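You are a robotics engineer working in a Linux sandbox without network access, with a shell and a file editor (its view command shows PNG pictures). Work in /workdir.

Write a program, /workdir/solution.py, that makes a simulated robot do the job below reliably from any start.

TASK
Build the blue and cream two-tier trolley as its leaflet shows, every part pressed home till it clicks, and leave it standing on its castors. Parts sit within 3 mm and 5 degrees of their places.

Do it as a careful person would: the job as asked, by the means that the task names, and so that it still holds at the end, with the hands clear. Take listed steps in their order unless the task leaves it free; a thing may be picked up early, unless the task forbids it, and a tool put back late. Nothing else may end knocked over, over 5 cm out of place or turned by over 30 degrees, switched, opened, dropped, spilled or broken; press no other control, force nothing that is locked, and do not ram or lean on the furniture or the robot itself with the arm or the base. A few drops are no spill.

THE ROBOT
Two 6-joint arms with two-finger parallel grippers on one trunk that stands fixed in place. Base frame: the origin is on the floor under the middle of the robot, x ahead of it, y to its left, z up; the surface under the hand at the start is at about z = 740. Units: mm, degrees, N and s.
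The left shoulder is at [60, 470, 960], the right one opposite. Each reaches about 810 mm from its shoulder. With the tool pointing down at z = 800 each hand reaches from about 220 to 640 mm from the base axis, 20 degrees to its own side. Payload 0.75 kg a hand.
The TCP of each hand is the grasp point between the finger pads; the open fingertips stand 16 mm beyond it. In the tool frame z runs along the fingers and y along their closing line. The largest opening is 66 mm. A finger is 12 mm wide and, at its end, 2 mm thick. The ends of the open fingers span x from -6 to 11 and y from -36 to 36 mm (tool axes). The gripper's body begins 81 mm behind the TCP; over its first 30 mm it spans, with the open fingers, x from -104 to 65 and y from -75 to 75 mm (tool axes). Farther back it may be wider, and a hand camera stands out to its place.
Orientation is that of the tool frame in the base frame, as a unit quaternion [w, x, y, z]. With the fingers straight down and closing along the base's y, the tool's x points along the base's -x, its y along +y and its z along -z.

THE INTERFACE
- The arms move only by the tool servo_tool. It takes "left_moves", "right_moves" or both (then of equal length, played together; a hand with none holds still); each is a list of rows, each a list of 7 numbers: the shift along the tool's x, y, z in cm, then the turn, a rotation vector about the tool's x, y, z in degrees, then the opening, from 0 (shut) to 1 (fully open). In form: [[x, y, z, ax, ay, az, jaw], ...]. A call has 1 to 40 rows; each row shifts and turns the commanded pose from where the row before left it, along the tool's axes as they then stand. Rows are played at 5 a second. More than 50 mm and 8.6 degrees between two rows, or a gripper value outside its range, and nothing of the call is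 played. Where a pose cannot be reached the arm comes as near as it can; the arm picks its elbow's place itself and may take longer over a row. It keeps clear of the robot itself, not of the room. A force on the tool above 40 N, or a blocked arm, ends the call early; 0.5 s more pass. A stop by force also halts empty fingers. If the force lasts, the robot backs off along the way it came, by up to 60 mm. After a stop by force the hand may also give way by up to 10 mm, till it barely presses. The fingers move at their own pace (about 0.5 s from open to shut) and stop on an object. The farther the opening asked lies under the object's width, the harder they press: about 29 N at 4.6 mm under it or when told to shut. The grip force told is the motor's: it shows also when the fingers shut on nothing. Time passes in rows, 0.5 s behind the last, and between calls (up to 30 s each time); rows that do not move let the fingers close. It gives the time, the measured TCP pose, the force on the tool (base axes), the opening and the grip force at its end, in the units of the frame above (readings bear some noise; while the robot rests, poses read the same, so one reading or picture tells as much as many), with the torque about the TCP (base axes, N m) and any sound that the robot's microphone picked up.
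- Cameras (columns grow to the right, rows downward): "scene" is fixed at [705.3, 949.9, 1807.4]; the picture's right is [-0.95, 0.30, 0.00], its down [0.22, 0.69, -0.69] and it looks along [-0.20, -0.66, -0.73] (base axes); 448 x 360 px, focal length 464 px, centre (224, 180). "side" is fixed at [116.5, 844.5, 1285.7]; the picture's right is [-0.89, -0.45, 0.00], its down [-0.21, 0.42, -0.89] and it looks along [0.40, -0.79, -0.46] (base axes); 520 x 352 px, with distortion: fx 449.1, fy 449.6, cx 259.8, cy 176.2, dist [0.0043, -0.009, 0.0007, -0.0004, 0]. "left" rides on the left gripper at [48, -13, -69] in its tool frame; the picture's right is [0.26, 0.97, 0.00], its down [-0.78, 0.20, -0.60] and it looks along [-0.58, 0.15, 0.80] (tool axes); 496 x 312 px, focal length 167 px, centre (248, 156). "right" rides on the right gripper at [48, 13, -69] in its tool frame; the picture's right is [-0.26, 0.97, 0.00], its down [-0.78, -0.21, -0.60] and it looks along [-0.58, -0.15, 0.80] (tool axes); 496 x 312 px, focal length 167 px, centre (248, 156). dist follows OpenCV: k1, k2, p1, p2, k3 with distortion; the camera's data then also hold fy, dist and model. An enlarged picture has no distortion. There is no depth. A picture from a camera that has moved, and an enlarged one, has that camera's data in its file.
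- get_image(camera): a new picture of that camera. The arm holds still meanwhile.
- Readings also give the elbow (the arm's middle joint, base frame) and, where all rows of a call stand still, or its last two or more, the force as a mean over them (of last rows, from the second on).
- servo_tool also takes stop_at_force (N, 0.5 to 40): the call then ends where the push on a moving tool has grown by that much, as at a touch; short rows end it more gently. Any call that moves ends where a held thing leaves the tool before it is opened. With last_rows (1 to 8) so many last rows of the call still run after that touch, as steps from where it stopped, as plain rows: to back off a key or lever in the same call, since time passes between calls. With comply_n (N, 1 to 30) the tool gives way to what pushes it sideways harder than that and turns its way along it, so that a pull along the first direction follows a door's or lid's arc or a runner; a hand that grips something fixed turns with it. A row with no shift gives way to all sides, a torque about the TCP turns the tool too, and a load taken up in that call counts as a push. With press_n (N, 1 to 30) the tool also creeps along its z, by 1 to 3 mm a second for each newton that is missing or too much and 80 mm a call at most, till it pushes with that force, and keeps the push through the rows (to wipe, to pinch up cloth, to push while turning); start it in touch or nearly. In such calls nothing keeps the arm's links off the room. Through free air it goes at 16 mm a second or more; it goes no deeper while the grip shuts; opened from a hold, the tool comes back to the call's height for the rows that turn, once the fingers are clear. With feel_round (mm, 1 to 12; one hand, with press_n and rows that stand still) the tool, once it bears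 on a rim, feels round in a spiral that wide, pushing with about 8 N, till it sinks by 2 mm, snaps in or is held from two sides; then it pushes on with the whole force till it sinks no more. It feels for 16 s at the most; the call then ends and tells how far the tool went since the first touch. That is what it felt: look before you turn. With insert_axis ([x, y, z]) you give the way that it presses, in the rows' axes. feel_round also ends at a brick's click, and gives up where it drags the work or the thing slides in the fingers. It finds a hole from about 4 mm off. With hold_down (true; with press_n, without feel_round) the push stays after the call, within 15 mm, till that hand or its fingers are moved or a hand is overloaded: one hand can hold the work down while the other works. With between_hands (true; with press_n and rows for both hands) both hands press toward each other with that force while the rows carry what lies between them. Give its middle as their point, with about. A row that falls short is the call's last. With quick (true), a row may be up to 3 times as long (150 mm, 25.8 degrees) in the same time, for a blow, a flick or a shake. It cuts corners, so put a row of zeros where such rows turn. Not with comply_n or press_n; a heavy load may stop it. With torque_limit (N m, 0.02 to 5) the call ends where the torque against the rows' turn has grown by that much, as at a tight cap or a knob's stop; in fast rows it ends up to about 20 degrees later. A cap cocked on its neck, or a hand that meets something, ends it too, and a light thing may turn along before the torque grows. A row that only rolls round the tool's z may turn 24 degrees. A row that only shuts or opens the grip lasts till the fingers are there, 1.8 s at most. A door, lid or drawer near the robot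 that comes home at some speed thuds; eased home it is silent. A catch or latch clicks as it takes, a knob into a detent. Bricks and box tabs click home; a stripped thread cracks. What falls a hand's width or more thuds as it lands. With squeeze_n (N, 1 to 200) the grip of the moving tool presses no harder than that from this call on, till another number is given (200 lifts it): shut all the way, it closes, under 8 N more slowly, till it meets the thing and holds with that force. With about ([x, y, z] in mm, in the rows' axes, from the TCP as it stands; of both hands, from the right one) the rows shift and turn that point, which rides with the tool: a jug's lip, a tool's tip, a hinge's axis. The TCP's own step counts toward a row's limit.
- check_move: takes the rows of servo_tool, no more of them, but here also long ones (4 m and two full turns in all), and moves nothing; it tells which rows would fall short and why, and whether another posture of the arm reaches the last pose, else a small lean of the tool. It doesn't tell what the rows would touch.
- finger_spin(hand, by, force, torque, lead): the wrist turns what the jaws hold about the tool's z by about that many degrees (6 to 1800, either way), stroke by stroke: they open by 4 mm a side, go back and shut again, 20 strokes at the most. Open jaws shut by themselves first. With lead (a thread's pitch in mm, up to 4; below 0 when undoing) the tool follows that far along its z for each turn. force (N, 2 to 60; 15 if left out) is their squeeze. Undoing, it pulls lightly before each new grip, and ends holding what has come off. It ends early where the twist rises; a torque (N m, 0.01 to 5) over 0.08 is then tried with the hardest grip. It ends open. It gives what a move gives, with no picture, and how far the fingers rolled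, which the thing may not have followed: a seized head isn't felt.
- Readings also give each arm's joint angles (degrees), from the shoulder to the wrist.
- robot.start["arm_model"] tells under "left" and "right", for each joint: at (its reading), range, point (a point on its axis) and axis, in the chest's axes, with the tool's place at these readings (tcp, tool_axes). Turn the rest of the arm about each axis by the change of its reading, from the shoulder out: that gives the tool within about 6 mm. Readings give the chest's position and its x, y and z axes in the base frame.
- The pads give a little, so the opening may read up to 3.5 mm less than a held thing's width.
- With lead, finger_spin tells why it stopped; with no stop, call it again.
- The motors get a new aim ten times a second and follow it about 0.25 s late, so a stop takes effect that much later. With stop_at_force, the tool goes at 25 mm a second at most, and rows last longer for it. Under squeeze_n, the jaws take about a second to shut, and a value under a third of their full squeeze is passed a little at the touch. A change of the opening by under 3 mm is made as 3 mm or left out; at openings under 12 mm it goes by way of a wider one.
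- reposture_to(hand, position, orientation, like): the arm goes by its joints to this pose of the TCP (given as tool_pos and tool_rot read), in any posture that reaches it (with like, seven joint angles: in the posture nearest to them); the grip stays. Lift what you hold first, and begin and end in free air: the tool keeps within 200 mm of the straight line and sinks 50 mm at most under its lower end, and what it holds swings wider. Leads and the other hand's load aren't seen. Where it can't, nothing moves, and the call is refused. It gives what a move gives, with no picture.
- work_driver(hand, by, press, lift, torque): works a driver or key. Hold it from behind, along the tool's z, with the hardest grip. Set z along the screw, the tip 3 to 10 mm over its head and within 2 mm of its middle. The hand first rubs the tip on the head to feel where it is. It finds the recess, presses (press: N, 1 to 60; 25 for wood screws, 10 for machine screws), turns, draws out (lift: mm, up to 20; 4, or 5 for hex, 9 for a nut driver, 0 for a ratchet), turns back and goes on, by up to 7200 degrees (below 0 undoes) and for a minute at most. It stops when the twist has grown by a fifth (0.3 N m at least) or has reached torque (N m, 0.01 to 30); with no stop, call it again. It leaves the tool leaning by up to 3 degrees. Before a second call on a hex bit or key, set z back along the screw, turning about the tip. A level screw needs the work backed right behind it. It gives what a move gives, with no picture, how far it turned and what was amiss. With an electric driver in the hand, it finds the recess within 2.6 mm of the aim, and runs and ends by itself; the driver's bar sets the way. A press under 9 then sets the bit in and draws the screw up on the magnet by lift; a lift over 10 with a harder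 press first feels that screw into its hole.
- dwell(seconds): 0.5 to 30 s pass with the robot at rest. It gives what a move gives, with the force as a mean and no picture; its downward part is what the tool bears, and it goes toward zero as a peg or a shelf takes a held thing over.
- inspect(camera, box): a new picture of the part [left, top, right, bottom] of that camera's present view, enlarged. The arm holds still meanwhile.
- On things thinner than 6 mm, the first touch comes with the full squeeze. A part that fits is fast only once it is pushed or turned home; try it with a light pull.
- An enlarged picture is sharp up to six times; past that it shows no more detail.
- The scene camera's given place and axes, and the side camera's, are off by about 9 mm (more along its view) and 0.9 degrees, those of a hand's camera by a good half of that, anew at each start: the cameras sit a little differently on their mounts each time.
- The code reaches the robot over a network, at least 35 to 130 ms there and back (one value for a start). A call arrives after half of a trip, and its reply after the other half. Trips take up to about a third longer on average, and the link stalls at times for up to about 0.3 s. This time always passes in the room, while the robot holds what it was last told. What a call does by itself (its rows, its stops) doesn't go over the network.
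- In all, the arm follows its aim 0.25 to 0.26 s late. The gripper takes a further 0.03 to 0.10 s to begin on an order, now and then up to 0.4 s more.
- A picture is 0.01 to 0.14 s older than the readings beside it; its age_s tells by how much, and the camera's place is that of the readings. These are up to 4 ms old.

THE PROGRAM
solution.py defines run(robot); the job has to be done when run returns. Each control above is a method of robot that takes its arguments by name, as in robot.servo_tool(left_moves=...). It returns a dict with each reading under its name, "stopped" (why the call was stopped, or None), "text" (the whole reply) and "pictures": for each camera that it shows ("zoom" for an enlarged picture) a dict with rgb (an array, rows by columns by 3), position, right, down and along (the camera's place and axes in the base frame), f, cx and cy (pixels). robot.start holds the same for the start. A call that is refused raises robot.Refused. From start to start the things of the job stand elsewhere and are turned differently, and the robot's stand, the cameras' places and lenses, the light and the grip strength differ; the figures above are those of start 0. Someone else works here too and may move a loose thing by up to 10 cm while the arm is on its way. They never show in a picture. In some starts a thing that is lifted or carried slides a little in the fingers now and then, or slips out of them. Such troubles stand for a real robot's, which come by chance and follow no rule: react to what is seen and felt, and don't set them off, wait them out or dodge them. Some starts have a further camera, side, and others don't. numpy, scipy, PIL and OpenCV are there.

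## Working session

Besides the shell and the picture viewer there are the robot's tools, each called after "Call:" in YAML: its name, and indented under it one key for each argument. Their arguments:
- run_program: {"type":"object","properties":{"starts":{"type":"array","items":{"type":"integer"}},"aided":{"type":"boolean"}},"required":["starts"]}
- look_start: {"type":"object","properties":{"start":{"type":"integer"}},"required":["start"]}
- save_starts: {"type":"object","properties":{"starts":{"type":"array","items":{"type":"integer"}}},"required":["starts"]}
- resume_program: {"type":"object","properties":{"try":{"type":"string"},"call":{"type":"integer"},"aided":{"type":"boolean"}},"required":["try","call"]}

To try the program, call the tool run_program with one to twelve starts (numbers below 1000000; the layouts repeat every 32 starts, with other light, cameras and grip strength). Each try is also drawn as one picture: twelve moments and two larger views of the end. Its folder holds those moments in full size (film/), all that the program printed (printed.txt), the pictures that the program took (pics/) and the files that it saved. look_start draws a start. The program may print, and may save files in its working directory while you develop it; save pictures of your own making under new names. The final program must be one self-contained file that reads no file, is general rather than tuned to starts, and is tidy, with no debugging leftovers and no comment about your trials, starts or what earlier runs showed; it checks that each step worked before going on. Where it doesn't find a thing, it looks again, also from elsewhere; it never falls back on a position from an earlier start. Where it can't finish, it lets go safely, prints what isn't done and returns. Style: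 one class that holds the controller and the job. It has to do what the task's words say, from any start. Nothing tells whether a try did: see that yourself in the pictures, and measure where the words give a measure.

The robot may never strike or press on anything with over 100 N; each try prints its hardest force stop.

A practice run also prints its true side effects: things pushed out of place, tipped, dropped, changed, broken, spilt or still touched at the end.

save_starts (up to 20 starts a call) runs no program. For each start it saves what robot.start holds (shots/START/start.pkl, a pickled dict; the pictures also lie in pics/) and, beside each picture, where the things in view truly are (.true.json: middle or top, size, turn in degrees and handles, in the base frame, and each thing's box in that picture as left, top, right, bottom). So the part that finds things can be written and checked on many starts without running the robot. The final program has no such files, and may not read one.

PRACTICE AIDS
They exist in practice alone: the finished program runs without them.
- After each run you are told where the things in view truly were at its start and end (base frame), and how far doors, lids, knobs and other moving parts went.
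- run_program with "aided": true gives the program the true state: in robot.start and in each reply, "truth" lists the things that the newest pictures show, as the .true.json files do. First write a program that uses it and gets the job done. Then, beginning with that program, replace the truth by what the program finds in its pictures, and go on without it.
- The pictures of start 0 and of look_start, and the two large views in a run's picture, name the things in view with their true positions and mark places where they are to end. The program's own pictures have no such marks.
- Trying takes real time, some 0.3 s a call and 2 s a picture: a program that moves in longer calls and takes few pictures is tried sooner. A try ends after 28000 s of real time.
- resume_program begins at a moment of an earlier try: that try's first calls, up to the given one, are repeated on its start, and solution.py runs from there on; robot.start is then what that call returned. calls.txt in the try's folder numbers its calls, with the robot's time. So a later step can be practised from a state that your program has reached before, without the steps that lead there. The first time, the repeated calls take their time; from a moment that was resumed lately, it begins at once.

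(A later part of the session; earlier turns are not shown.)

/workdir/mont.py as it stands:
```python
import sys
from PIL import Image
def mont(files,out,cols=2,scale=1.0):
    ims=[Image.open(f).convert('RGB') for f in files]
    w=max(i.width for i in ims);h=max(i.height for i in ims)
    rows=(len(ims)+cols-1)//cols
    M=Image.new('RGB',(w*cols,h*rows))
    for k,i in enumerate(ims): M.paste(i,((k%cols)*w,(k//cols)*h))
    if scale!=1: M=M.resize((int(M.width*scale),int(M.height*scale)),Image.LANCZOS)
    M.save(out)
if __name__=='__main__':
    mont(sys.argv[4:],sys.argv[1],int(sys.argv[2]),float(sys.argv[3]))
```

View /workdir/tmp/a.png

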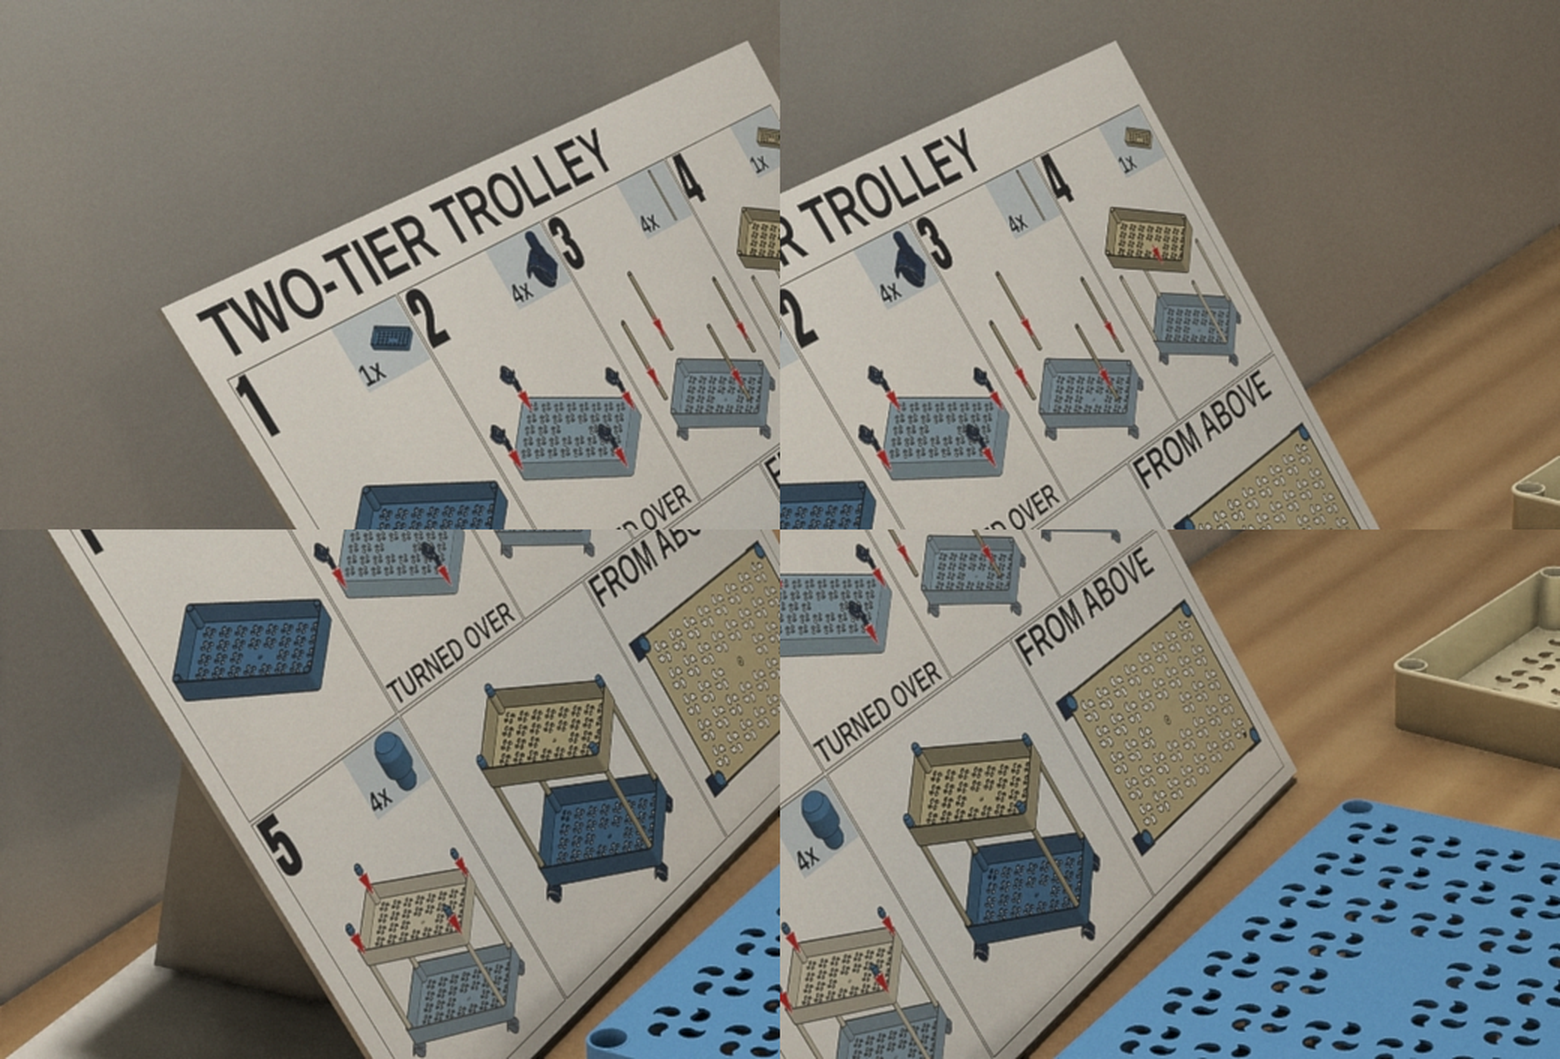

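View /workdir/tmp/b.png

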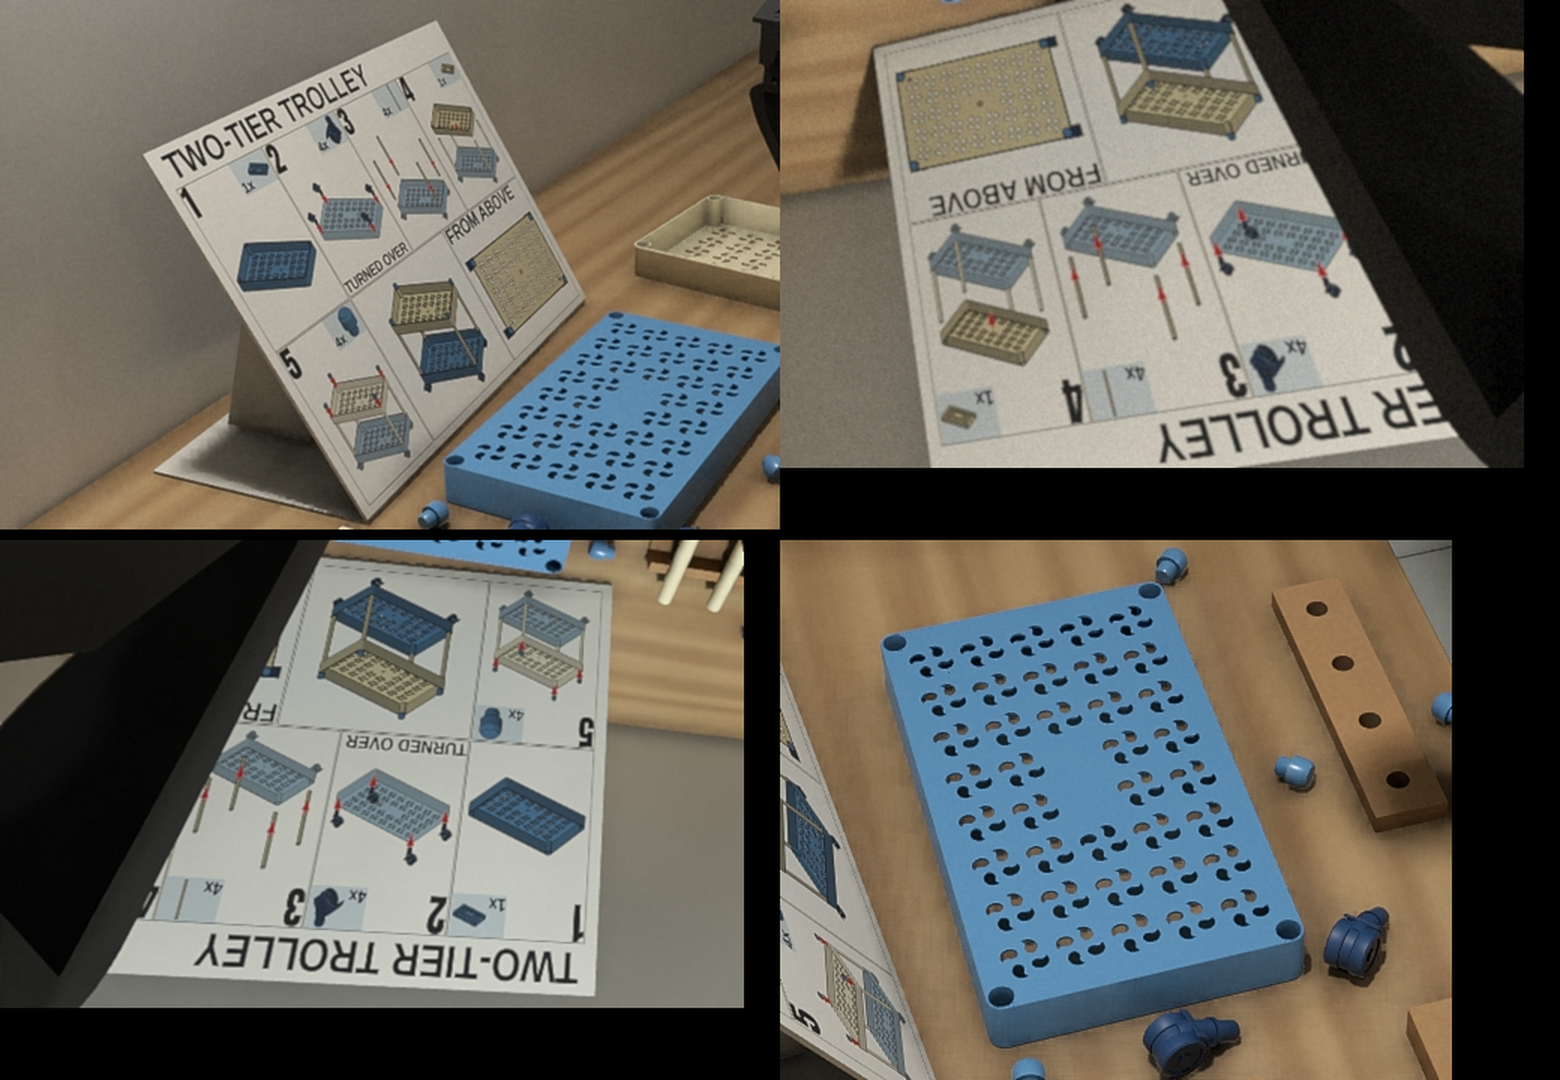

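View /workdir/tmp/c.png

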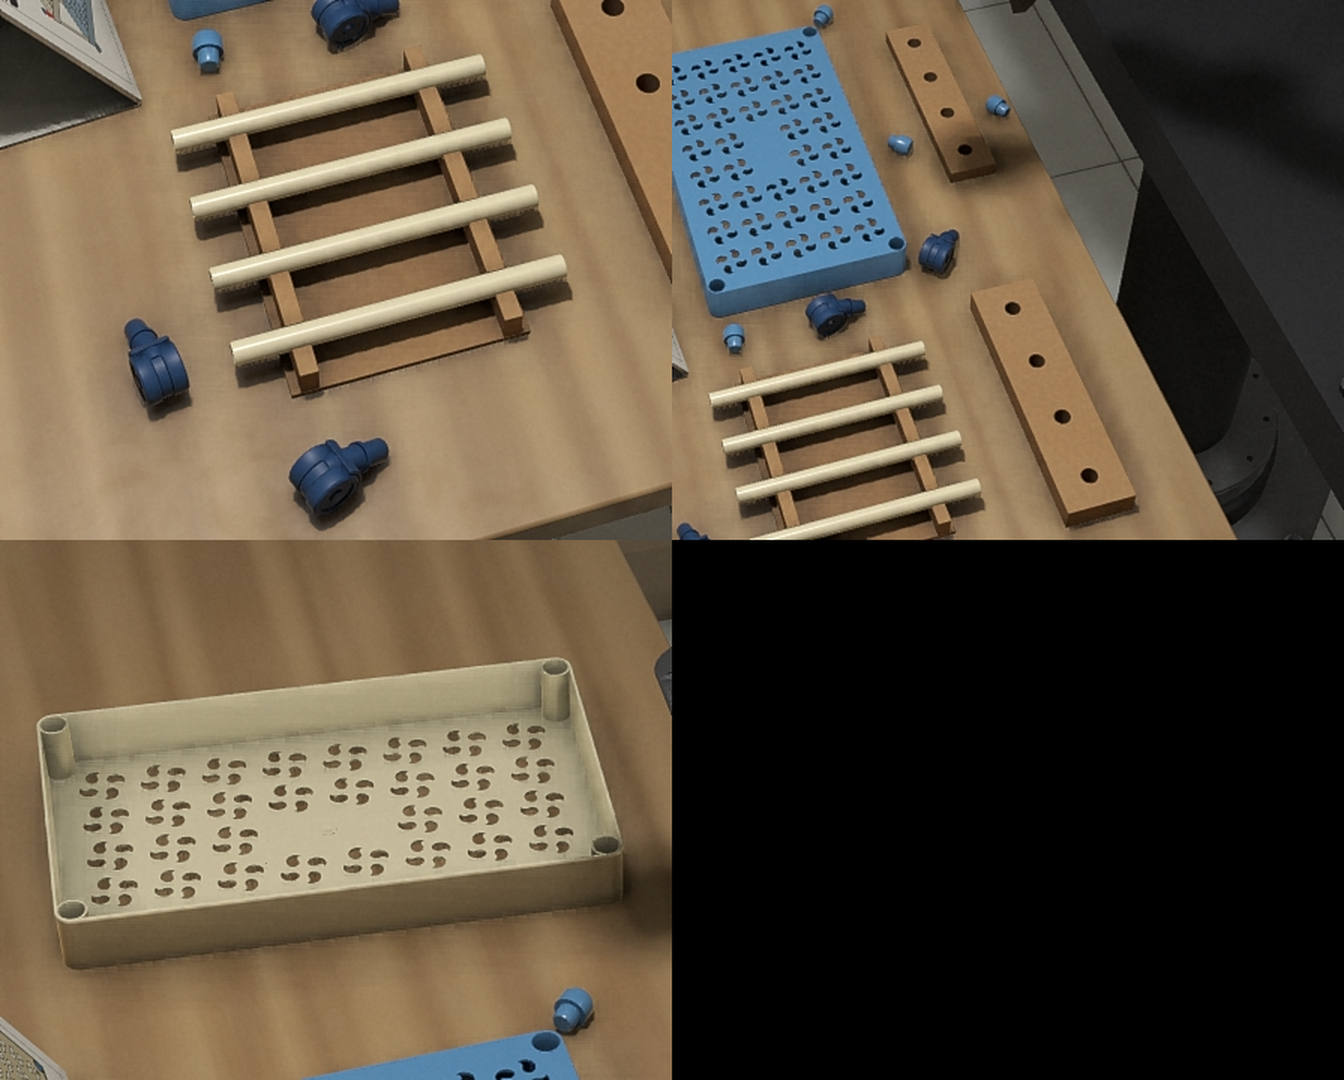

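```bash
cd /workdir; ls shots/1/pics; python3 mont.py tmp/a.png 4 1 $(for i in 0 1 2 3 4 5 6 7 8 9 10 11; do echo shots/$i/pics/000_scene.png; done);python3 mont.py tmp/b.png 4 1 $(for i in 12 13 14 15 16 17 18 19; do echo shots/$i/pics/000_scene.png; done)
cat > truth.py <<'E'
import json,glob,pickle
for s in range(20):
    th={}
    for f in glob.glob(f'shots/{s}/pics/*.true.json'):
        for t in json.load(open(f))['things']:
            th[(t['name'],tuple(t['centre']))]=t
    d=pickle.load(open(f'shots/{s}/start.pkl','rb'))
    print('---',s,list(d['pictures']),d['pictures']['scene']['position'],d['pictures']['scene']['f'],d['pictures']['scene']['rgb'].shape,d['pictures']['left']['f'],d['chest position'],d['left_tool_pos'], d['pictures'].get('side',{}).get('position'))
    by={}
    for (n,c),t in th.items():
        if 'yaw' in t: by.setdefault(n,[]).append((*map(int,c),int(t['yaw']),t['tilt']))
    for n in sorted(by): print('  ',n,by[n] if 'tube' not in n else sorted(by[n])[::3])
E
python3 truth.py
```

```text
000_left.json
000_left.png
000_left.true.json
000_right.json
000_right.png
000_right.true.json
000_scene.json
000_scene.png
000_scene.true.json
000_side.json
000_side.png
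000_side.true.json
--- 0 ['scene', 'right', 'left', 'side'] [ 705.3  949.9 1807.4] 464.3 (360, 448, 3) 166.9 [-0.2, -0.1, 960.1] [330.6, 125.3, 1032.7] [ 116.5  844.5 1285.7]
   blue castor [(653, 357, 749, -80, 59), (557, 454, 749, -161, 59), (470, 187, 749, -168, 59), (366, 138, 749, -135, 59)]
   blue end cap [(575, 190, 749, 80, 90), (374, 17, 749, -43, 90), (395, -175, 749, 48, 90), (269, -2, 749, 119, 90)]
   blue trolley tray [(500, 10, 757, -90, 180)]
   cream trolley tray [(480, -361, 757, -6, 0)]
   cream tube [(520, 253, 762, -90, 90), (520, 388, 762, -90, 90)]
--- 1 ['scene', 'right', 'left', 'side'] [ -63.   985.5 1672.2] 494.5 (360, 448, 3) 166.9 [0.1, 0.1, 960.0] [361.8, 209.2, 1050.3] [ 275.   941.5 1124.9]
   blue castor [(392, 41, 748, 101, 91), (374, 124, 749, 84, 59), (413, 280, 749, -38, 59), (421, 445, 749, 81, 59)]
   blue end cap [(286, 284, 749, -118, 90), (383, 221, 749, 78, 90), (374, -39, 749, -48, 90), (592, 247, 749, 62, 90)]
   blue trolley tray [(500, 60, 757, -90, 180)]
   cream trolley tray [(454, -360, 757, -89, 0)]
   cream tube [(607, 317, 762, -92, 90), (612, 452, 762, -92, 90)]
--- 2 ['scene', 'right', 'left', 'side'] [-314.4 -895.2 1755.5] 494.5 (360, 448, 3) 166.9 [0.2, 0.1, 959.9] [357.2, 216.9, 1037.8] [ 150.7  980.  1184.4]
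   blue castor [(659, 472, 749, 128, 59), (419, 214, 749, 41, 59), (318, 160, 749, 44, 59), (392, 473, 749, 176, 59)]
   blue end cap [(375, 56, 749, -160, 90), (378, 169, 749, 113, 90), (364, 107, 749, -67, 90), (333, -199, 749, 106, 90)]
   blue trolley tray [(500, 10, 757, -90, 180)]
   cap strip [(320, -30, 747, -90, 0)]
   cream trolley tray [(564, -389, 757, 14, 0)]
   cream tube [(554, 276, 762, -95, 90), (564, 411, 762, -95, 90)]
--- 3 ['scene', 'right', 'left', 'side'] [  83.   935.3 1250.3] 464.3 (360, 448, 3) 166.9 [-0.0, 0.0, 960.1] [376.4, 244.7, 1002.8] [  259.4 -1021.4  1183.8]
   blue castor [(330, 157, 749, 35, 59), (295, 193, 752, -2, 90), (287, 371, 749, 89, 59), (415, 481, 749, 25, 59)]
   blue end cap [(383, 127, 749, -136, 90), (275, -146, 749, -50, 90), (528, -169, 749, 97, 90), (377, -55, 749, -151, 90)]
   blue trolley tray [(500, 60, 757, -90, 180)]
   cream trolley tray [(515, -365, 757, 76, 0)]
   cream tube [(573, 341, 762, -101, 90), (600, 473, 762, -101, 90)]
--- 4 ['scene', 'right', 'left', 'side'] [  35.9 1143.  1645.4] 494.5 (360, 448, 3) 166.9 [-0.1, -0.1, 959.9] [321.6, 148.0, 1017.4] [ 251.1 1025.  1078.5]
   blue castor [(390, 528, 749, 162, 59), (522, 520, 749, -163, 59), (374, 175, 749, -168, 59), (667, 135, 749, 180, 59)]
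   blue end cap [(656, 239, 749, -97, 90), (469, -156, 749, -70, 90), (390, -142, 749, -101, 90), (422, 7, 749, -105, 90)]
   blue trolley tray [(550, 60, 757, -90, 180)]
   cap strip [(370, 20, 747, -90, 0)]
   cream trolley tray [(503, -370, 757, -112, 0)]
   cream tube [(565, 437, 762, -82, 90), (583, 303, 762, -82, 90)]
--- 5 ['scene', 'right', 'left', 'side'] [  56.4 -884.6 1240.7] 475.1 (360, 448, 3) 166.9 [-0.2, 0.0, 959.8] [327.4, 135.0, 999.8] [  48.3  807.1 1240.8]
   blue castor [(468, 376, 749, 6, 59), (619, 106, 750, 3, 17), (535, 433, 749, -127, 59), (386, 61, 749, -163, 1)]
   blue end cap [(278, -295, 749, -137, 90), (300, 60, 749, -95, 90), (595, -219, 749, -17, 90), (360, 108, 749, 81, 90)]
   blue trolley tray [(500, -40, 757, -90, 180)]
   cream trolley tray [(403, -370, 757, -92, 0)]
   cream tube [(512, 322, 762, -87, 90), (520, 187, 762, -87, 90)]
--- 6 ['scene', 'right', 'left', 'side'] [ 107.3  377.  1662. ] 427.4 (360, 448, 3) 166.9 [-0.1, 0.1, 960.0] [376.7, 180.5, 994.2] [ 167.3  766.7 1144.2]
   blue castor [(433, 271, 749, 172, 59), (286, 65, 749, -44, 59), (600, 85, 750, 75, 13), (357, 45, 752, 169, 90)]
   blue end cap [(378, -78, 749, -105, 90), (379, -192, 749, -20, 90), (424, 149, 749, -13, 90), (415, -276, 749, 36, 90)]
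   blue trolley tray [(500, -90, 757, -90, 180)]
   castor block [(345, 220, 751, -90, 0)]
   cream trolley tray [(488, -425, 757, -170, 0)]
   cream tube [(574, 320, 762, -86, 90), (584, 185, 762, -86, 90)]
--- 7 ['scene', 'right', 'left', 'side'] [ 185.2 -800.  1417.9] 454.4 (360, 448, 3) 166.9 [0.1, -0.1, 959.9] [302.6, 184.4, 1093.2] [ -44.8  810.1 1297.1]
   blue castor [(389, 64, 752, -25, 90), (296, 246, 748, 111, 91), (281, 326, 749, -95, 59), (419, 375, 749, 28, 59)]
   blue end cap [(277, -267, 749, 34, 90), (380, -37, 749, -10, 90), (308, -176, 749, 167, 90), (304, 162, 749, 53, 90)]
   blue trolley tray [(500, 10, 757, -90, 180)]
   cap strip [(320, -30, 747, -90, 0)]
   cream trolley tray [(488, -308, 757, -4, 0)]
   cream tube [(593, 418, 762, -82, 90), (612, 284, 762, -82, 90)]
--- 8 ['scene', 'right', 'left', 'side'] [ 711.7   85.1 1863.6] 419.9 (360, 448, 3) 166.9 [0.2, -0.2, 959.9] [413.0, 252.3, 1021.4] [ -64.5  829.7 1281.9]
   blue castor [(397, 380, 750, -6, 15), (510, 255, 749, -99, 59), (436, 257, 749, 38, 59), (634, 518, 749, 20, 59)]
   blue end cap [(383, 215, 749, 94, 90), (398, -121, 749, 159, 90), (378, 16, 749, 29, 90), (376, 157, 749, -129, 90)]
   blue trolley tray [(500, 60, 757, -90, 180)]
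   cap strip [(320, 20, 747, -90, 0)]
   cream trolley tray [(447, -290, 757, 14, 0)]
   cream tube [(517, 324, 762, -90, 90), (518, 459, 762, -90, 90)]
--- 9 ['scene', 'right', 'left', 'side'] [ 398.3  551.5 1658.8] 324.1 (360, 448, 3) 166.9 [0.1, -0.2, 960.0] [341.4, 92.6, 1020.8] [-147.3 -898.3 1329. ]
   blue castor [(423, 152, 752, -27, 90), (635, 343, 749, 137, 59), (368, 21, 749, -15, 59), (421, 334, 749, -162, 59)]
   blue end cap [(367, -73, 749, -96, 90), (429, 94, 749, 103, 90), (564, -275, 749, -3, 90), (398, -264, 749, 1, 90)]
   blue trolley tray [(500, -90, 757, -90, 180)]
   cream trolley tray [(476, -508, 757, 101, 0)]
   cream tube [(619, 270, 762, -89, 90), (621, 135, 762, -89, 90)]
--- 10 ['scene', 'right', 'left', 'side'] [ -50.6  839.4 1946.3] 445.2 (360, 448, 3) 166.9 [-0.0, 0.0, 960.0] [266.4, 113.3, 1071.0] [ 124.4  982.4 1180.6]
   blue castor [(284, 517, 749, 55, 59), (482, 262, 749, -11, 59), (370, 173, 749, 35, 59), (418, 461, 749, 39, 59)]
   blue end cap [(380, 128, 749, -70, 90), (428, 330, 749, -125, 90), (427, -133, 749, -94, 90), (315, 214, 749, -81, 90)]
   blue trolley tray [(500, 60, 757, -90, 180)]
   cap strip [(320, 20, 747, -90, 0)]
   cream trolley tray [(514, -365, 757, -168, 0)]
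   cream tube [(572, 337, 762, -106, 90), (609, 467, 762, -106, 90)]
--- 11 ['scene', 'right', 'left', 'side'] [ 221.2  794.4 1420.5] 384.1 (360, 448, 3) 166.9 [-0.1, 0.1, 960.1] [344.3, 238.0, 1072.4] [ 528.9 1267.  1187.8]
   blue castor [(427, 326, 752, -64, 90), (357, 431, 749, -135, 59), (419, 424, 749, -180, 59), (416, 179, 749, -106, 59)]
   blue end cap [(373, -99, 749, 39, 90), (535, 137, 749, 21, 90), (411, 285, 749, -64, 90), (337, 84, 749, 150, 90)]
   blue trolley tray [(500, -40, 757, -90, 180)]
   cap strip [(320, -80, 747, -90, 0)]
   castor block [(345, 270, 751, -90, 0)]
   cream trolley tray [(466, -429, 757, 4, 0)]
   cream tube [(544, 349, 762, -68, 90), (594, 223, 762, -68, 90)]
--- 12 ['scene', 'right', 'left', 'side'] [ 156.4  687.1 1545.3] 384.1 (360, 448, 3) 166.9 [-0.0, 0.2, 960.0] [333.7, 116.8, 1010.3] [ 215.4 -930.8 1295.1]
   blue castor [(407, 214, 749, 164, 7), (360, 92, 749, 138, 59), (547, 431, 749, -125, 59), (401, 136, 752, 94, 90)]
   blue end cap [(337, 125, 749, -29, 90), (381, -75, 749, 80, 90), (498, -265, 749, -106, 90), (426, -253, 749, -173, 90)]
   blue trolley tray [(501, -40, 757, -90, 180)]
   cream trolley tray [(457, -409, 757, -170, 0)]
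   cream tube [(520, 203, 762, -90, 90), (520, 338, 762, -90, 90)]
--- 13 ['scene', 'right', 'left', 'side'] [ 148.3  753.3 1530.9] 387.5 (360, 448, 3) 166.9 [0.0, -0.1, 960.1] [266.9, 112.7, 1068.6] [  71.4 -825.7 1321.4]
   blue castor [(496, 458, 749, 63, 59), (334, -38, 752, 37, 90), (335, 145, 749, -123, 59), (374, 290, 749, -78, 59)]
   blue end cap [(343, -119, 749, 108, 90), (329, -165, 749, 62, 90), (560, -166, 749, 4, 90), (486, 197, 749, 51, 90)]
   blue trolley tray [(450, 10, 757, -90, 180)]
   cream trolley tray [(420, -331, 757, 7, 0)]
   cream tube [(516, 397, 762, -82, 90), (535, 263, 762, -82, 90)]
--- 14 ['scene', 'right', 'left', 'side'] [ 511.7  -65.2 1878.9] 420.4 (360, 448, 3) 166.9 [-0.1, 0.1, 960.0] [337.9, 102.0, 999.2] [  -8.9 -886.9 1201.9]
   blue castor [(412, 168, 749, 172, 59), (422, 372, 749, 156, 59), (390, 280, 749, -86, 59), (290, 287, 749, 112, 59)]
   blue end cap [(371, 25, 749, 90, 90), (384, -60, 749, 179, 90), (307, -248, 749, 90, 90), (301, -350, 749, 41, 90)]
   blue trolley tray [(500, -40, 757, -90, 180)]
   cream trolley tray [(475, -372, 757, -84, 0)]
   cream tube [(516, 218, 762, -122, 90), (587, 332, 762, -122, 90)]
--- 15 ['scene', 'right', 'left', 'side'] [ 322.5   23.2 1960.1] 371.4 (360, 448, 3) 166.9 [-0.0, -0.1, 959.8] [348.7, 230.5, 1005.8] [ 108.1  909.8 1231. ]
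   blue castor [(334, 109, 749, -169, 59), (409, 203, 752, 125, 90), (325, 465, 749, 161, 59), (439, 283, 749, -132, 59)]
   blue end cap [(285, 306, 749, 145, 90), (510, -198, 749, -94, 90), (332, 165, 749, 56, 90), (265, -99, 749, 49, 90)]
   blue trolley tray [(500, 10, 757, -90, 180)]
   cream trolley tray [(465, -398, 757, 80, 0)]
   cream tube [(534, 399, 762, -67, 90), (586, 274, 762, -67, 90)]
--- 16 ['scene', 'right', 'left', 'side'] [ 117.3  832.6 1387.2] 400.9 (360, 448, 3) 166.9 [-0.1, -0.0, 960.1] [377.2, 177.7, 994.2] [ 291.6 -850.7 1263.8]
   blue castor [(320, 159, 749, -39, 59), (508, 252, 752, 138, 90), (622, 275, 749, -70, 59), (424, 243, 749, 46, 59)]
   blue end cap [(380, 138, 749, 90, 90), (277, 287, 749, 177, 90), (552, -119, 749, 77, 90), (338, 199, 749, 84, 90)]
   blue trolley tray [(500, 60, 757, -90, 180)]
   cream trolley tray [(419, -331, 757, 2, 0)]
   cream tube [(512, 482, 762, -80, 90), (536, 349, 762, -80, 90)]
--- 17 ['scene', 'right', 'left', 'side'] [ -44.5  927.7 1864.7] 473.3 (360, 448, 3) 166.9 [-0.0, -0.1, 960.0] [359.5, 213.9, 1009.6] [ -31.8  891.  1232. ]
   blue castor [(351, 521, 749, -162, 59), (668, 475, 749, 40, 59), (398, 218, 752, -122, 90), (418, 517, 749, -121, 59)]
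   blue end cap [(318, 271, 749, -116, 90), (428, 126, 749, -44, 90), (374, -148, 749, 157, 90), (394, 132, 749, -82, 90)]
   blue trolley tray [(550, 60, 757, -90, 180)]
   cream trolley tray [(642, -313, 757, 66, 0)]
   cream tube [(545, 435, 762, -84, 90), (561, 301, 762, -83, 90)]
--- 18 ['scene', 'right', 'left', 'side'] [ 166.2 -240.  1858.2] 446.8 (360, 448, 3) 166.9 [-0.1, -0.1, 960.2] [374.5, 299.1, 1054.4] [ 100.4  954.9 1134.7]
   blue castor [(627, 411, 749, -84, 59), (337, 532, 749, -133, 59), (457, 246, 749, -18, 59), (467, 507, 749, 45, 59)]
   blue end cap [(374, 177, 749, -126, 90), (382, 106, 749, -176, 90), (309, 167, 749, -100, 90), (377, -45, 749, 179, 90)]
   blue trolley tray [(500, 60, 757, -90, 180)]
   cap strip [(320, 20, 747, -90, 0)]
   cream trolley tray [(412, -321, 757, 78, 0)]
   cream tube [(496, 439, 762, -89, 90), (499, 304, 762, -89, 90)]
--- 19 ['scene', 'right', 'left', 'side'] [ 699.6  869.2 1861.5] 494.5 (360, 448, 3) 166.9 [0.1, 0.2, 960.1] [350.5, 32.6, 966.2] [ 184.   845.9 1186.4]
   blue castor [(395, -42, 749, -108, 59), (520, 63, 749, -127, 59), (331, -16, 749, -46, 59), (349, 330, 749, -142, 59)]
   blue end cap [(424, -214, 749, -1, 90), (432, -123, 749, -47, 90), (377, -341, 749, -82, 90), (664, -98, 749, 8, 90)]
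   blue trolley tray [(550, -140, 757, -90, 180)]
   cream trolley tray [(595, -519, 757, -164, 0)]
   cream tube [(549, 276, 762, -70, 90), (595, 149, 762, -70, 90)]
```

View /workdir/tmp/a.png

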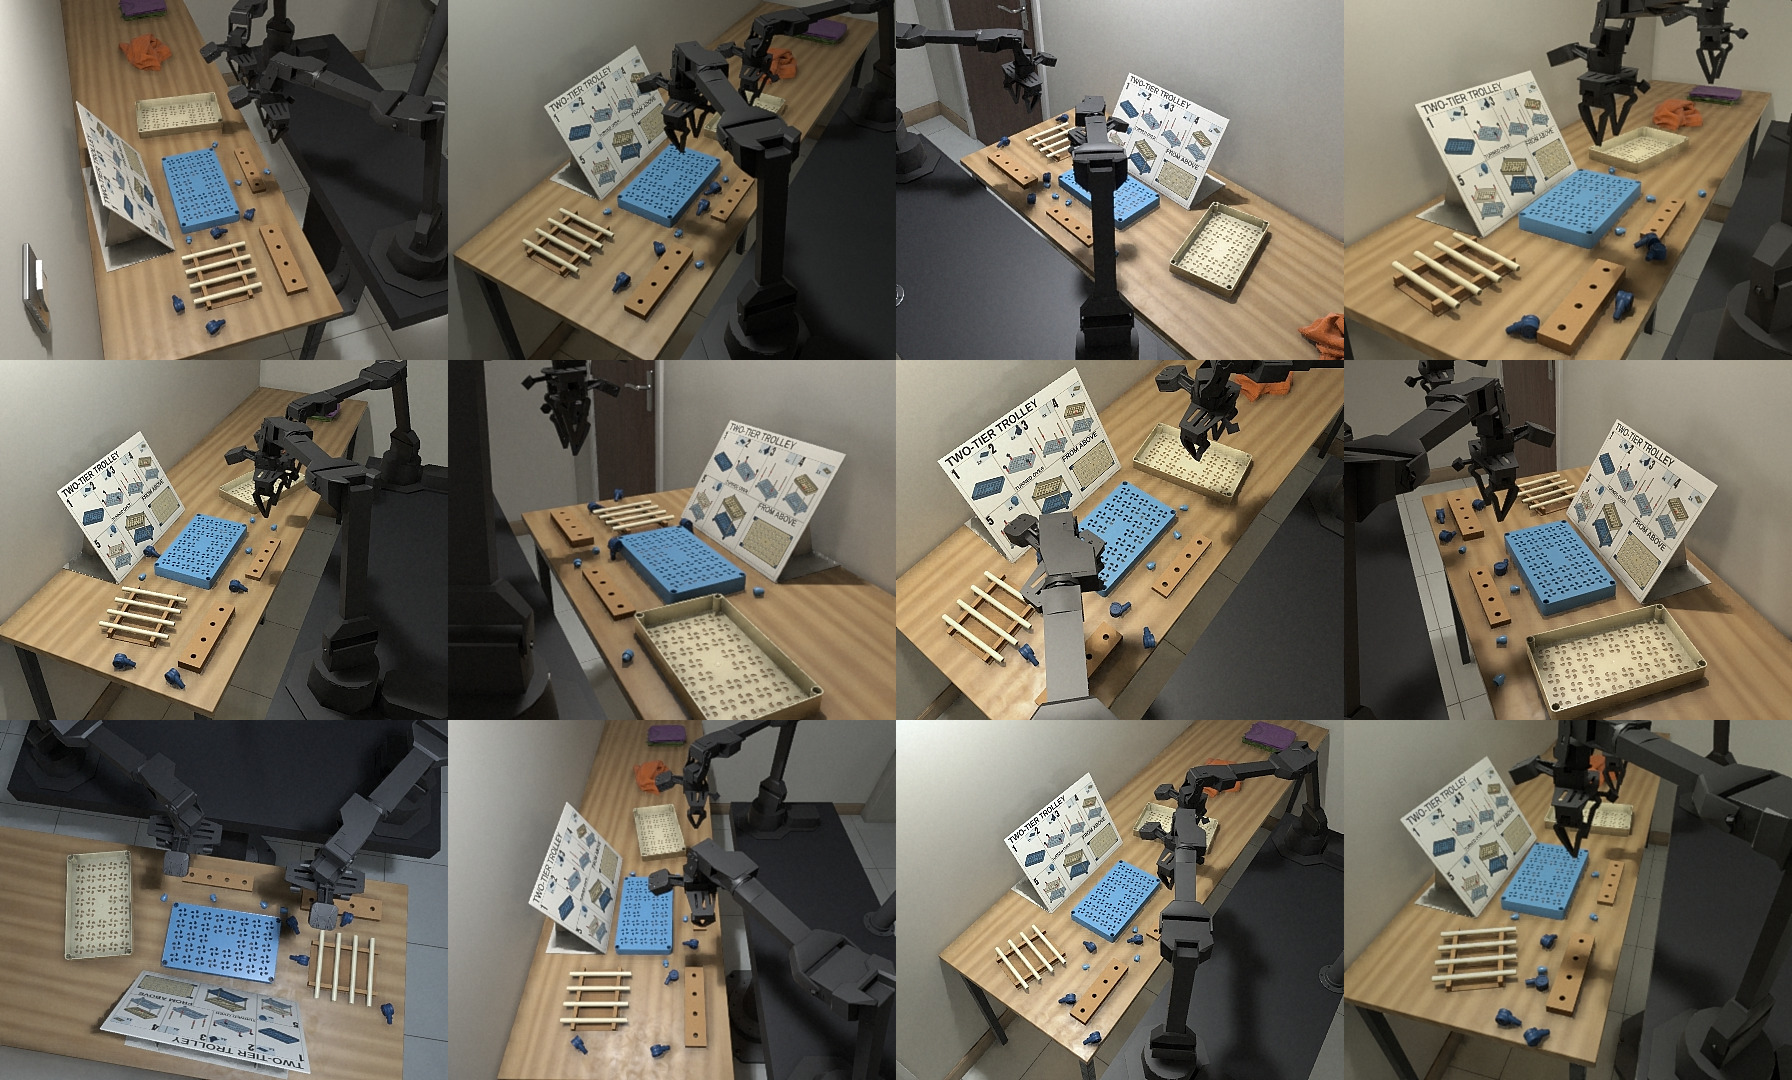

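```bash
cd /workdir; cat > solution.py <<'E'
import numpy as np, time, os
from scipy.spatial.transform import Rotation as Rot
def pose(r,h):
    q=r[h+'_tool_rot']; return np.array(r[h+'_tool_pos']),Rot.from_quat([q[1],q[2],q[3],q[0]]).as_matrix()
def rows_to(p0,R0,p1,R1,jaw,step=30,ang=6):
    rv=Rot.from_matrix(R0.T@R1).as_rotvec(degrees=True)
    n=int(max(1,np.ceil(np.linalg.norm(p1-p0)/step),np.ceil(np.linalg.norm(rv)/ang)))
    out=[];R=R0
    for i in range(n):
        out.append([*(R.T@(p1-p0)/n/10),*(rv/n),jaw]); R=R@Rot.from_rotvec(rv/n,degrees=True).as_matrix()
    return [[float(v) for v in r] for r in out]
def run(robot):
    print(os.getcwd(), os.listdir('.'), os.cpu_count())
    r=robot.start
    def show(tag,r,t0): print(tag,'real %.2f'%(time.time()-t0),r['t'],r['left_tool_pos'],r['left_tool_rot'],r['left_ft_force'],r['left_grip_width'],list(r['pictures']),r['stopped'])
    for i in range(3):
        t0=time.time(); r=robot.servo_tool(left_moves=[[0,0,0,0,0,0,1]]); show('zero',r,t0)
    print(r['text']); print(list(r.keys()))
    p,R=pose(r,'left')
    D=np.diag([-1.,1,-1])
    t0=time.time(); r=robot.servo_tool(left_moves=rows_to(p,R,np.array([420,150,880.]),D,1)); show('move',r,t0)
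    for i in range(2):
        t0=time.time(); r=robot.servo_tool(left_moves=[[0,0,0,0,0,0,1]]); show('zero',r,t0)
    t0=time.time(); r=robot.dwell(seconds=0.5); show('dwell',r,t0)
    for i in range(6):
        t0=time.time(); r=robot.servo_tool(left_moves=[[0.1,0,0,0,0,0,1]]); show('1mm x',r,t0)
    for i in range(6):
        t0=time.time(); r=robot.servo_tool(left_moves=[[-0.1,0,0,0,0,0,1]]); show('-1mm x',r,t0)
    for i in range(4):
        t0=time.time(); r=robot.servo_tool(left_moves=[[0,0,-0.2,0,0,0,1]]); show('-2mm z',r,t0)
    t0=time.time(); z=robot.get_image(camera='left'); print('get_image',time.time()-t0,z['text'],list(z.keys()))
    t0=time.time(); z=robot.inspect(camera='left',box=[124,0,372,156]); print('inspect',time.time()-t0,z['text'],list(z.keys()))
    t0=time.time(); z=robot.check_move(left_moves=[[-30,0,0,0,0,0,1]]); print('check',time.time()-t0,z)
    t0=time.time(); r=robot.reposture_to(hand='left',position=[400,200,900],orientation=[0,0,1,0]); show('repost',r,t0); print(r['text'])
    t0=time.time(); r=robot.servo_tool(left_moves=[[0,0,0,0,0,0,0]]); show('shut',r,t0)
    z=robot.inspect(camera='left',box=[124,78,372,234])
    t0=time.time(); r=robot.servo_tool(left_moves=[[0,0,0,0,0,0,0.4]]); show('half',r,t0)
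    z=robot.inspect(camera='left',box=[124,78,372,234])
    z=robot.inspect(camera='side',box=[200,40,420,230])
E
```

```text
(no output)
```

Call:
run_program:
  starts: [0]

```text
start 0: the program ran to its end; ended at 23 s after 32 calls; force stops 0; side effects: none; picture: runs/003_start0/film.png
truly, at the start (base frame, mm): blue trolley tray middle [500.0, 10.0, 757.0], turned -90.0 degrees; blue castor middle [653.0, 357.0, 749.0], turned -80.0 degrees; blue castor middle [557.0, 454.0, 749.0], turned -161.0 degrees; blue castor middle [470.0, 187.0, 749.0], turned -168.0 degrees; blue castor middle [366.0, 138.0, 749.0], turned -135.0 degrees; cream tube middle [520.0, 388.0, 762.0], turned -90.0 degrees; cream tube middle [520.0, 343.0, 762.0], turned -90.0 degrees; cream tube middle [520.0, 298.0, 762.0], turned -90.0 degrees; cream tube middle [520.0, 253.0, 762.0], turned -90.0 degrees; cream trolley tray middle [480.0, -361.0, 757.0], turned -6.0 degrees; blue end cap middle [575.0, 190.0, 749.0], turned 80.0 degrees; blue end cap middle [374.0, 17.0, 749.0], turned -43.0 degrees; blue end cap middle [395.0, -175.0, 749.0], turned 48.0 degrees; blue end cap middle [269.0, -2.0, 749.0], turned 119.0 degrees; fourth blue castor swivel middle [382.0, 154.0, 755.0], turned to 0.3 degrees (shut 0.0, open 360.0); fourth blue castor wheel middle [386.0, 158.0, 756.0], turned to -2.8 degrees (shut 0.0, open 360.0)
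truly, at the end (base frame, mm): blue trolley tray middle [500.0, 10.0, 757.0], turned -90.0 degrees; blue castor middle [653.0, 357.0, 749.0], turned -80.0 degrees; blue castor middle [557.0, 454.0, 749.0], turned -161.0 degrees; blue castor middle [470.0, 187.0, 749.0], turned -168.0 degrees; blue castor middle [366.0, 138.0, 749.0], turned -135.0 degrees; cream tube middle [520.0, 388.0, 762.0], turned -90.0 degrees; cream tube middle [520.0, 343.0, 762.0], turned -90.0 degrees; cream tube middle [520.0, 298.0, 762.0], turned -90.0 degrees; cream tube middle [520.0, 253.0, 762.0], turned -90.0 degrees; cream trolley tray middle [480.0, -361.0, 757.0], turned -6.0 degrees; blue end cap middle [575.0, 190.0, 749.0], turned 80.0 degrees; blue end cap middle [374.0, 17.0, 749.0], turned -43.0 degrees; blue end cap middle [395.0, -175.0, 749.0], turned 48.0 degrees; blue end cap middle [269.0, -2.0, 749.0], turned 119.0 degrees; fourth blue castor wheel middle [386.0, 158.0, 756.0], turned to -2.8 degrees (shut 0.0, open 360.0); fourth blue castor swivel middle [382.0, 154.0, 755.0], turned to 0.3 degrees (shut 0.0, open 360.0)
truly, parts that move: fourth blue castor swivel turns from 0 (shut) to 360 (open) degrees: 0.3 at the start, 0.3 to 0.3 on the way, 0.3 at the end; fourth blue castor wheel turns from 0 (shut) to 360 (open) degrees: -2.8 at the start, -2.8 to -2.8 on the way, -2.8 at the end
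50.9, 878.3] [-0.003, 0.001, 1.0, 0.001] [-0.9, -0.2, -0.8] 66.0 [] None
-1mm x real 0.22 13.6 [416.8, 151.1, 878.4] [-0.004, 0.001, 1.0, 0.002] [-2.8, 3.1, -0.6] 66.0 [] None
-1mm x real 0.21 14.4 [417.4, 150.4, 879.2] [-0.003, 0.001, 1.0, 0.001] [-5.5, 4.4, -1.2] 66.0 [] None
-1mm x real 0.21 15.2 [418.7, 149.4, 881.0] [-0.001, 0.001, 1.0, -0.001] [-6.4, 5.9, -0.5] 66.0 [] None
-1mm x real 0.21 16.0 [419.0, 149.3, 881.4] [-0.001, 0.002, 1.0, -0.001] [-4.0, 3.9, 0.9] 66.0 [] None
-2mm z real 0.21 16.7 [418.9, 149.7, 881.5] [-0.002, 0.002, 1.0, 0.0] [-5.9, 4.0, -0.3] 66.0 [] None
-2mm z real 0.32 17.5 [418.3, 150.2, 881.8] [-0.003, 0.002, 1.0, 0.002] [-4.4, 4.0, -0.8] 66.0 [] None
-2mm z real 0.22 18.3 [418.3, 150.3, 883.1] [-0.004, 0.002, 1.0, 0.003] [-3.9, 4.0, -0.6] 66.0 [] None
-2mm z real 0.24 19.1 [418.6, 150.2, 884.4] [-0.005, 0.002, 1.0, 0.004] [-3.3, 2.8, -1.9] 66.0 [] None
get_image 0.2968924045562744 taken ['stopped', 'text', 'taken', 'pictures']
inspect 0.2790193557739258 2.00 times; it has an f, cx and cy of its own ['stopped', 'text', '2.00 times; it has an f, cx and cy of its own', 'pictures']
check 0.09839653968811035 {'stopped': None, 'text': 'left hand would fall short: row 1 (row 1: the arm is stretched; short by 163.0 mm and 0.0 degrees; no clear posture reaches the last pose from here)', 'left hand would fall short': 'row 1 (row 1: the arm is stretched; short by 163.0 mm and 0.0 degrees; no clear posture reaches the last pose from here)', 'pictures': {}}
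repost real 0.30 20.3 [397.9, 200.8, 886.9] [-0.013, -0.001, 1.0, 0.009] [6.2, -5.4, -1.6] 66.0 [] None
t: 20.3
left_tool_pos: [397.9, 200.8, 886.9]
left_tool_rot: [-0.013, -0.001, 1.0, 0.009]
left_ft_force: [6.2, -5.4, -1.6]
left_ft_torque: [0.05, 0.03, 0.08]
left_grip_width: 66.0
left_gripper_force: 0.1
left_joint angles: [38.5, 22.0, 0.0, 93.6, 0.2, 66.2, 38.4]
left_elbow: [191.2, 366.0, 1216.1]
right_tool_pos: [335.2, -109.4, 1037.5]
right_tool_rot: [-0.007, -0.003, 1.0, -0.009]
right_ft_force: [0.3, 0.3, -0.2]
right_ft_torque: [-0.03, 0.05, -0.01]
right_grip_width: 66.0
right_gripper_force: 0.0
right_joint angles: [52.7, 20.0, 0.0, 67.0, 0.0, 94.3, 52.2]
right_elbow: [156.0, -344.0, 1222.1]
chest position: [-0.2, -0.1, 960.1]
chest axes: [[1.0, 0.0, 0.0], [0.0, 1.0, 0.0], [0.0, 0.0, 1.0]]
shut real 0.28 21.5 [397.6, 201.6, 887.5] [-0.012, 0.0, 1.0, 0.01] [5.2, -4.3, -1.2] 0.0 [] None
half real 0.25 22.5 [397.1, 202.0, 887.6] [-0.013, 0.0, 1.0, 0.01] [2.8, -2.2, -1.7] 26.0 [] None
```

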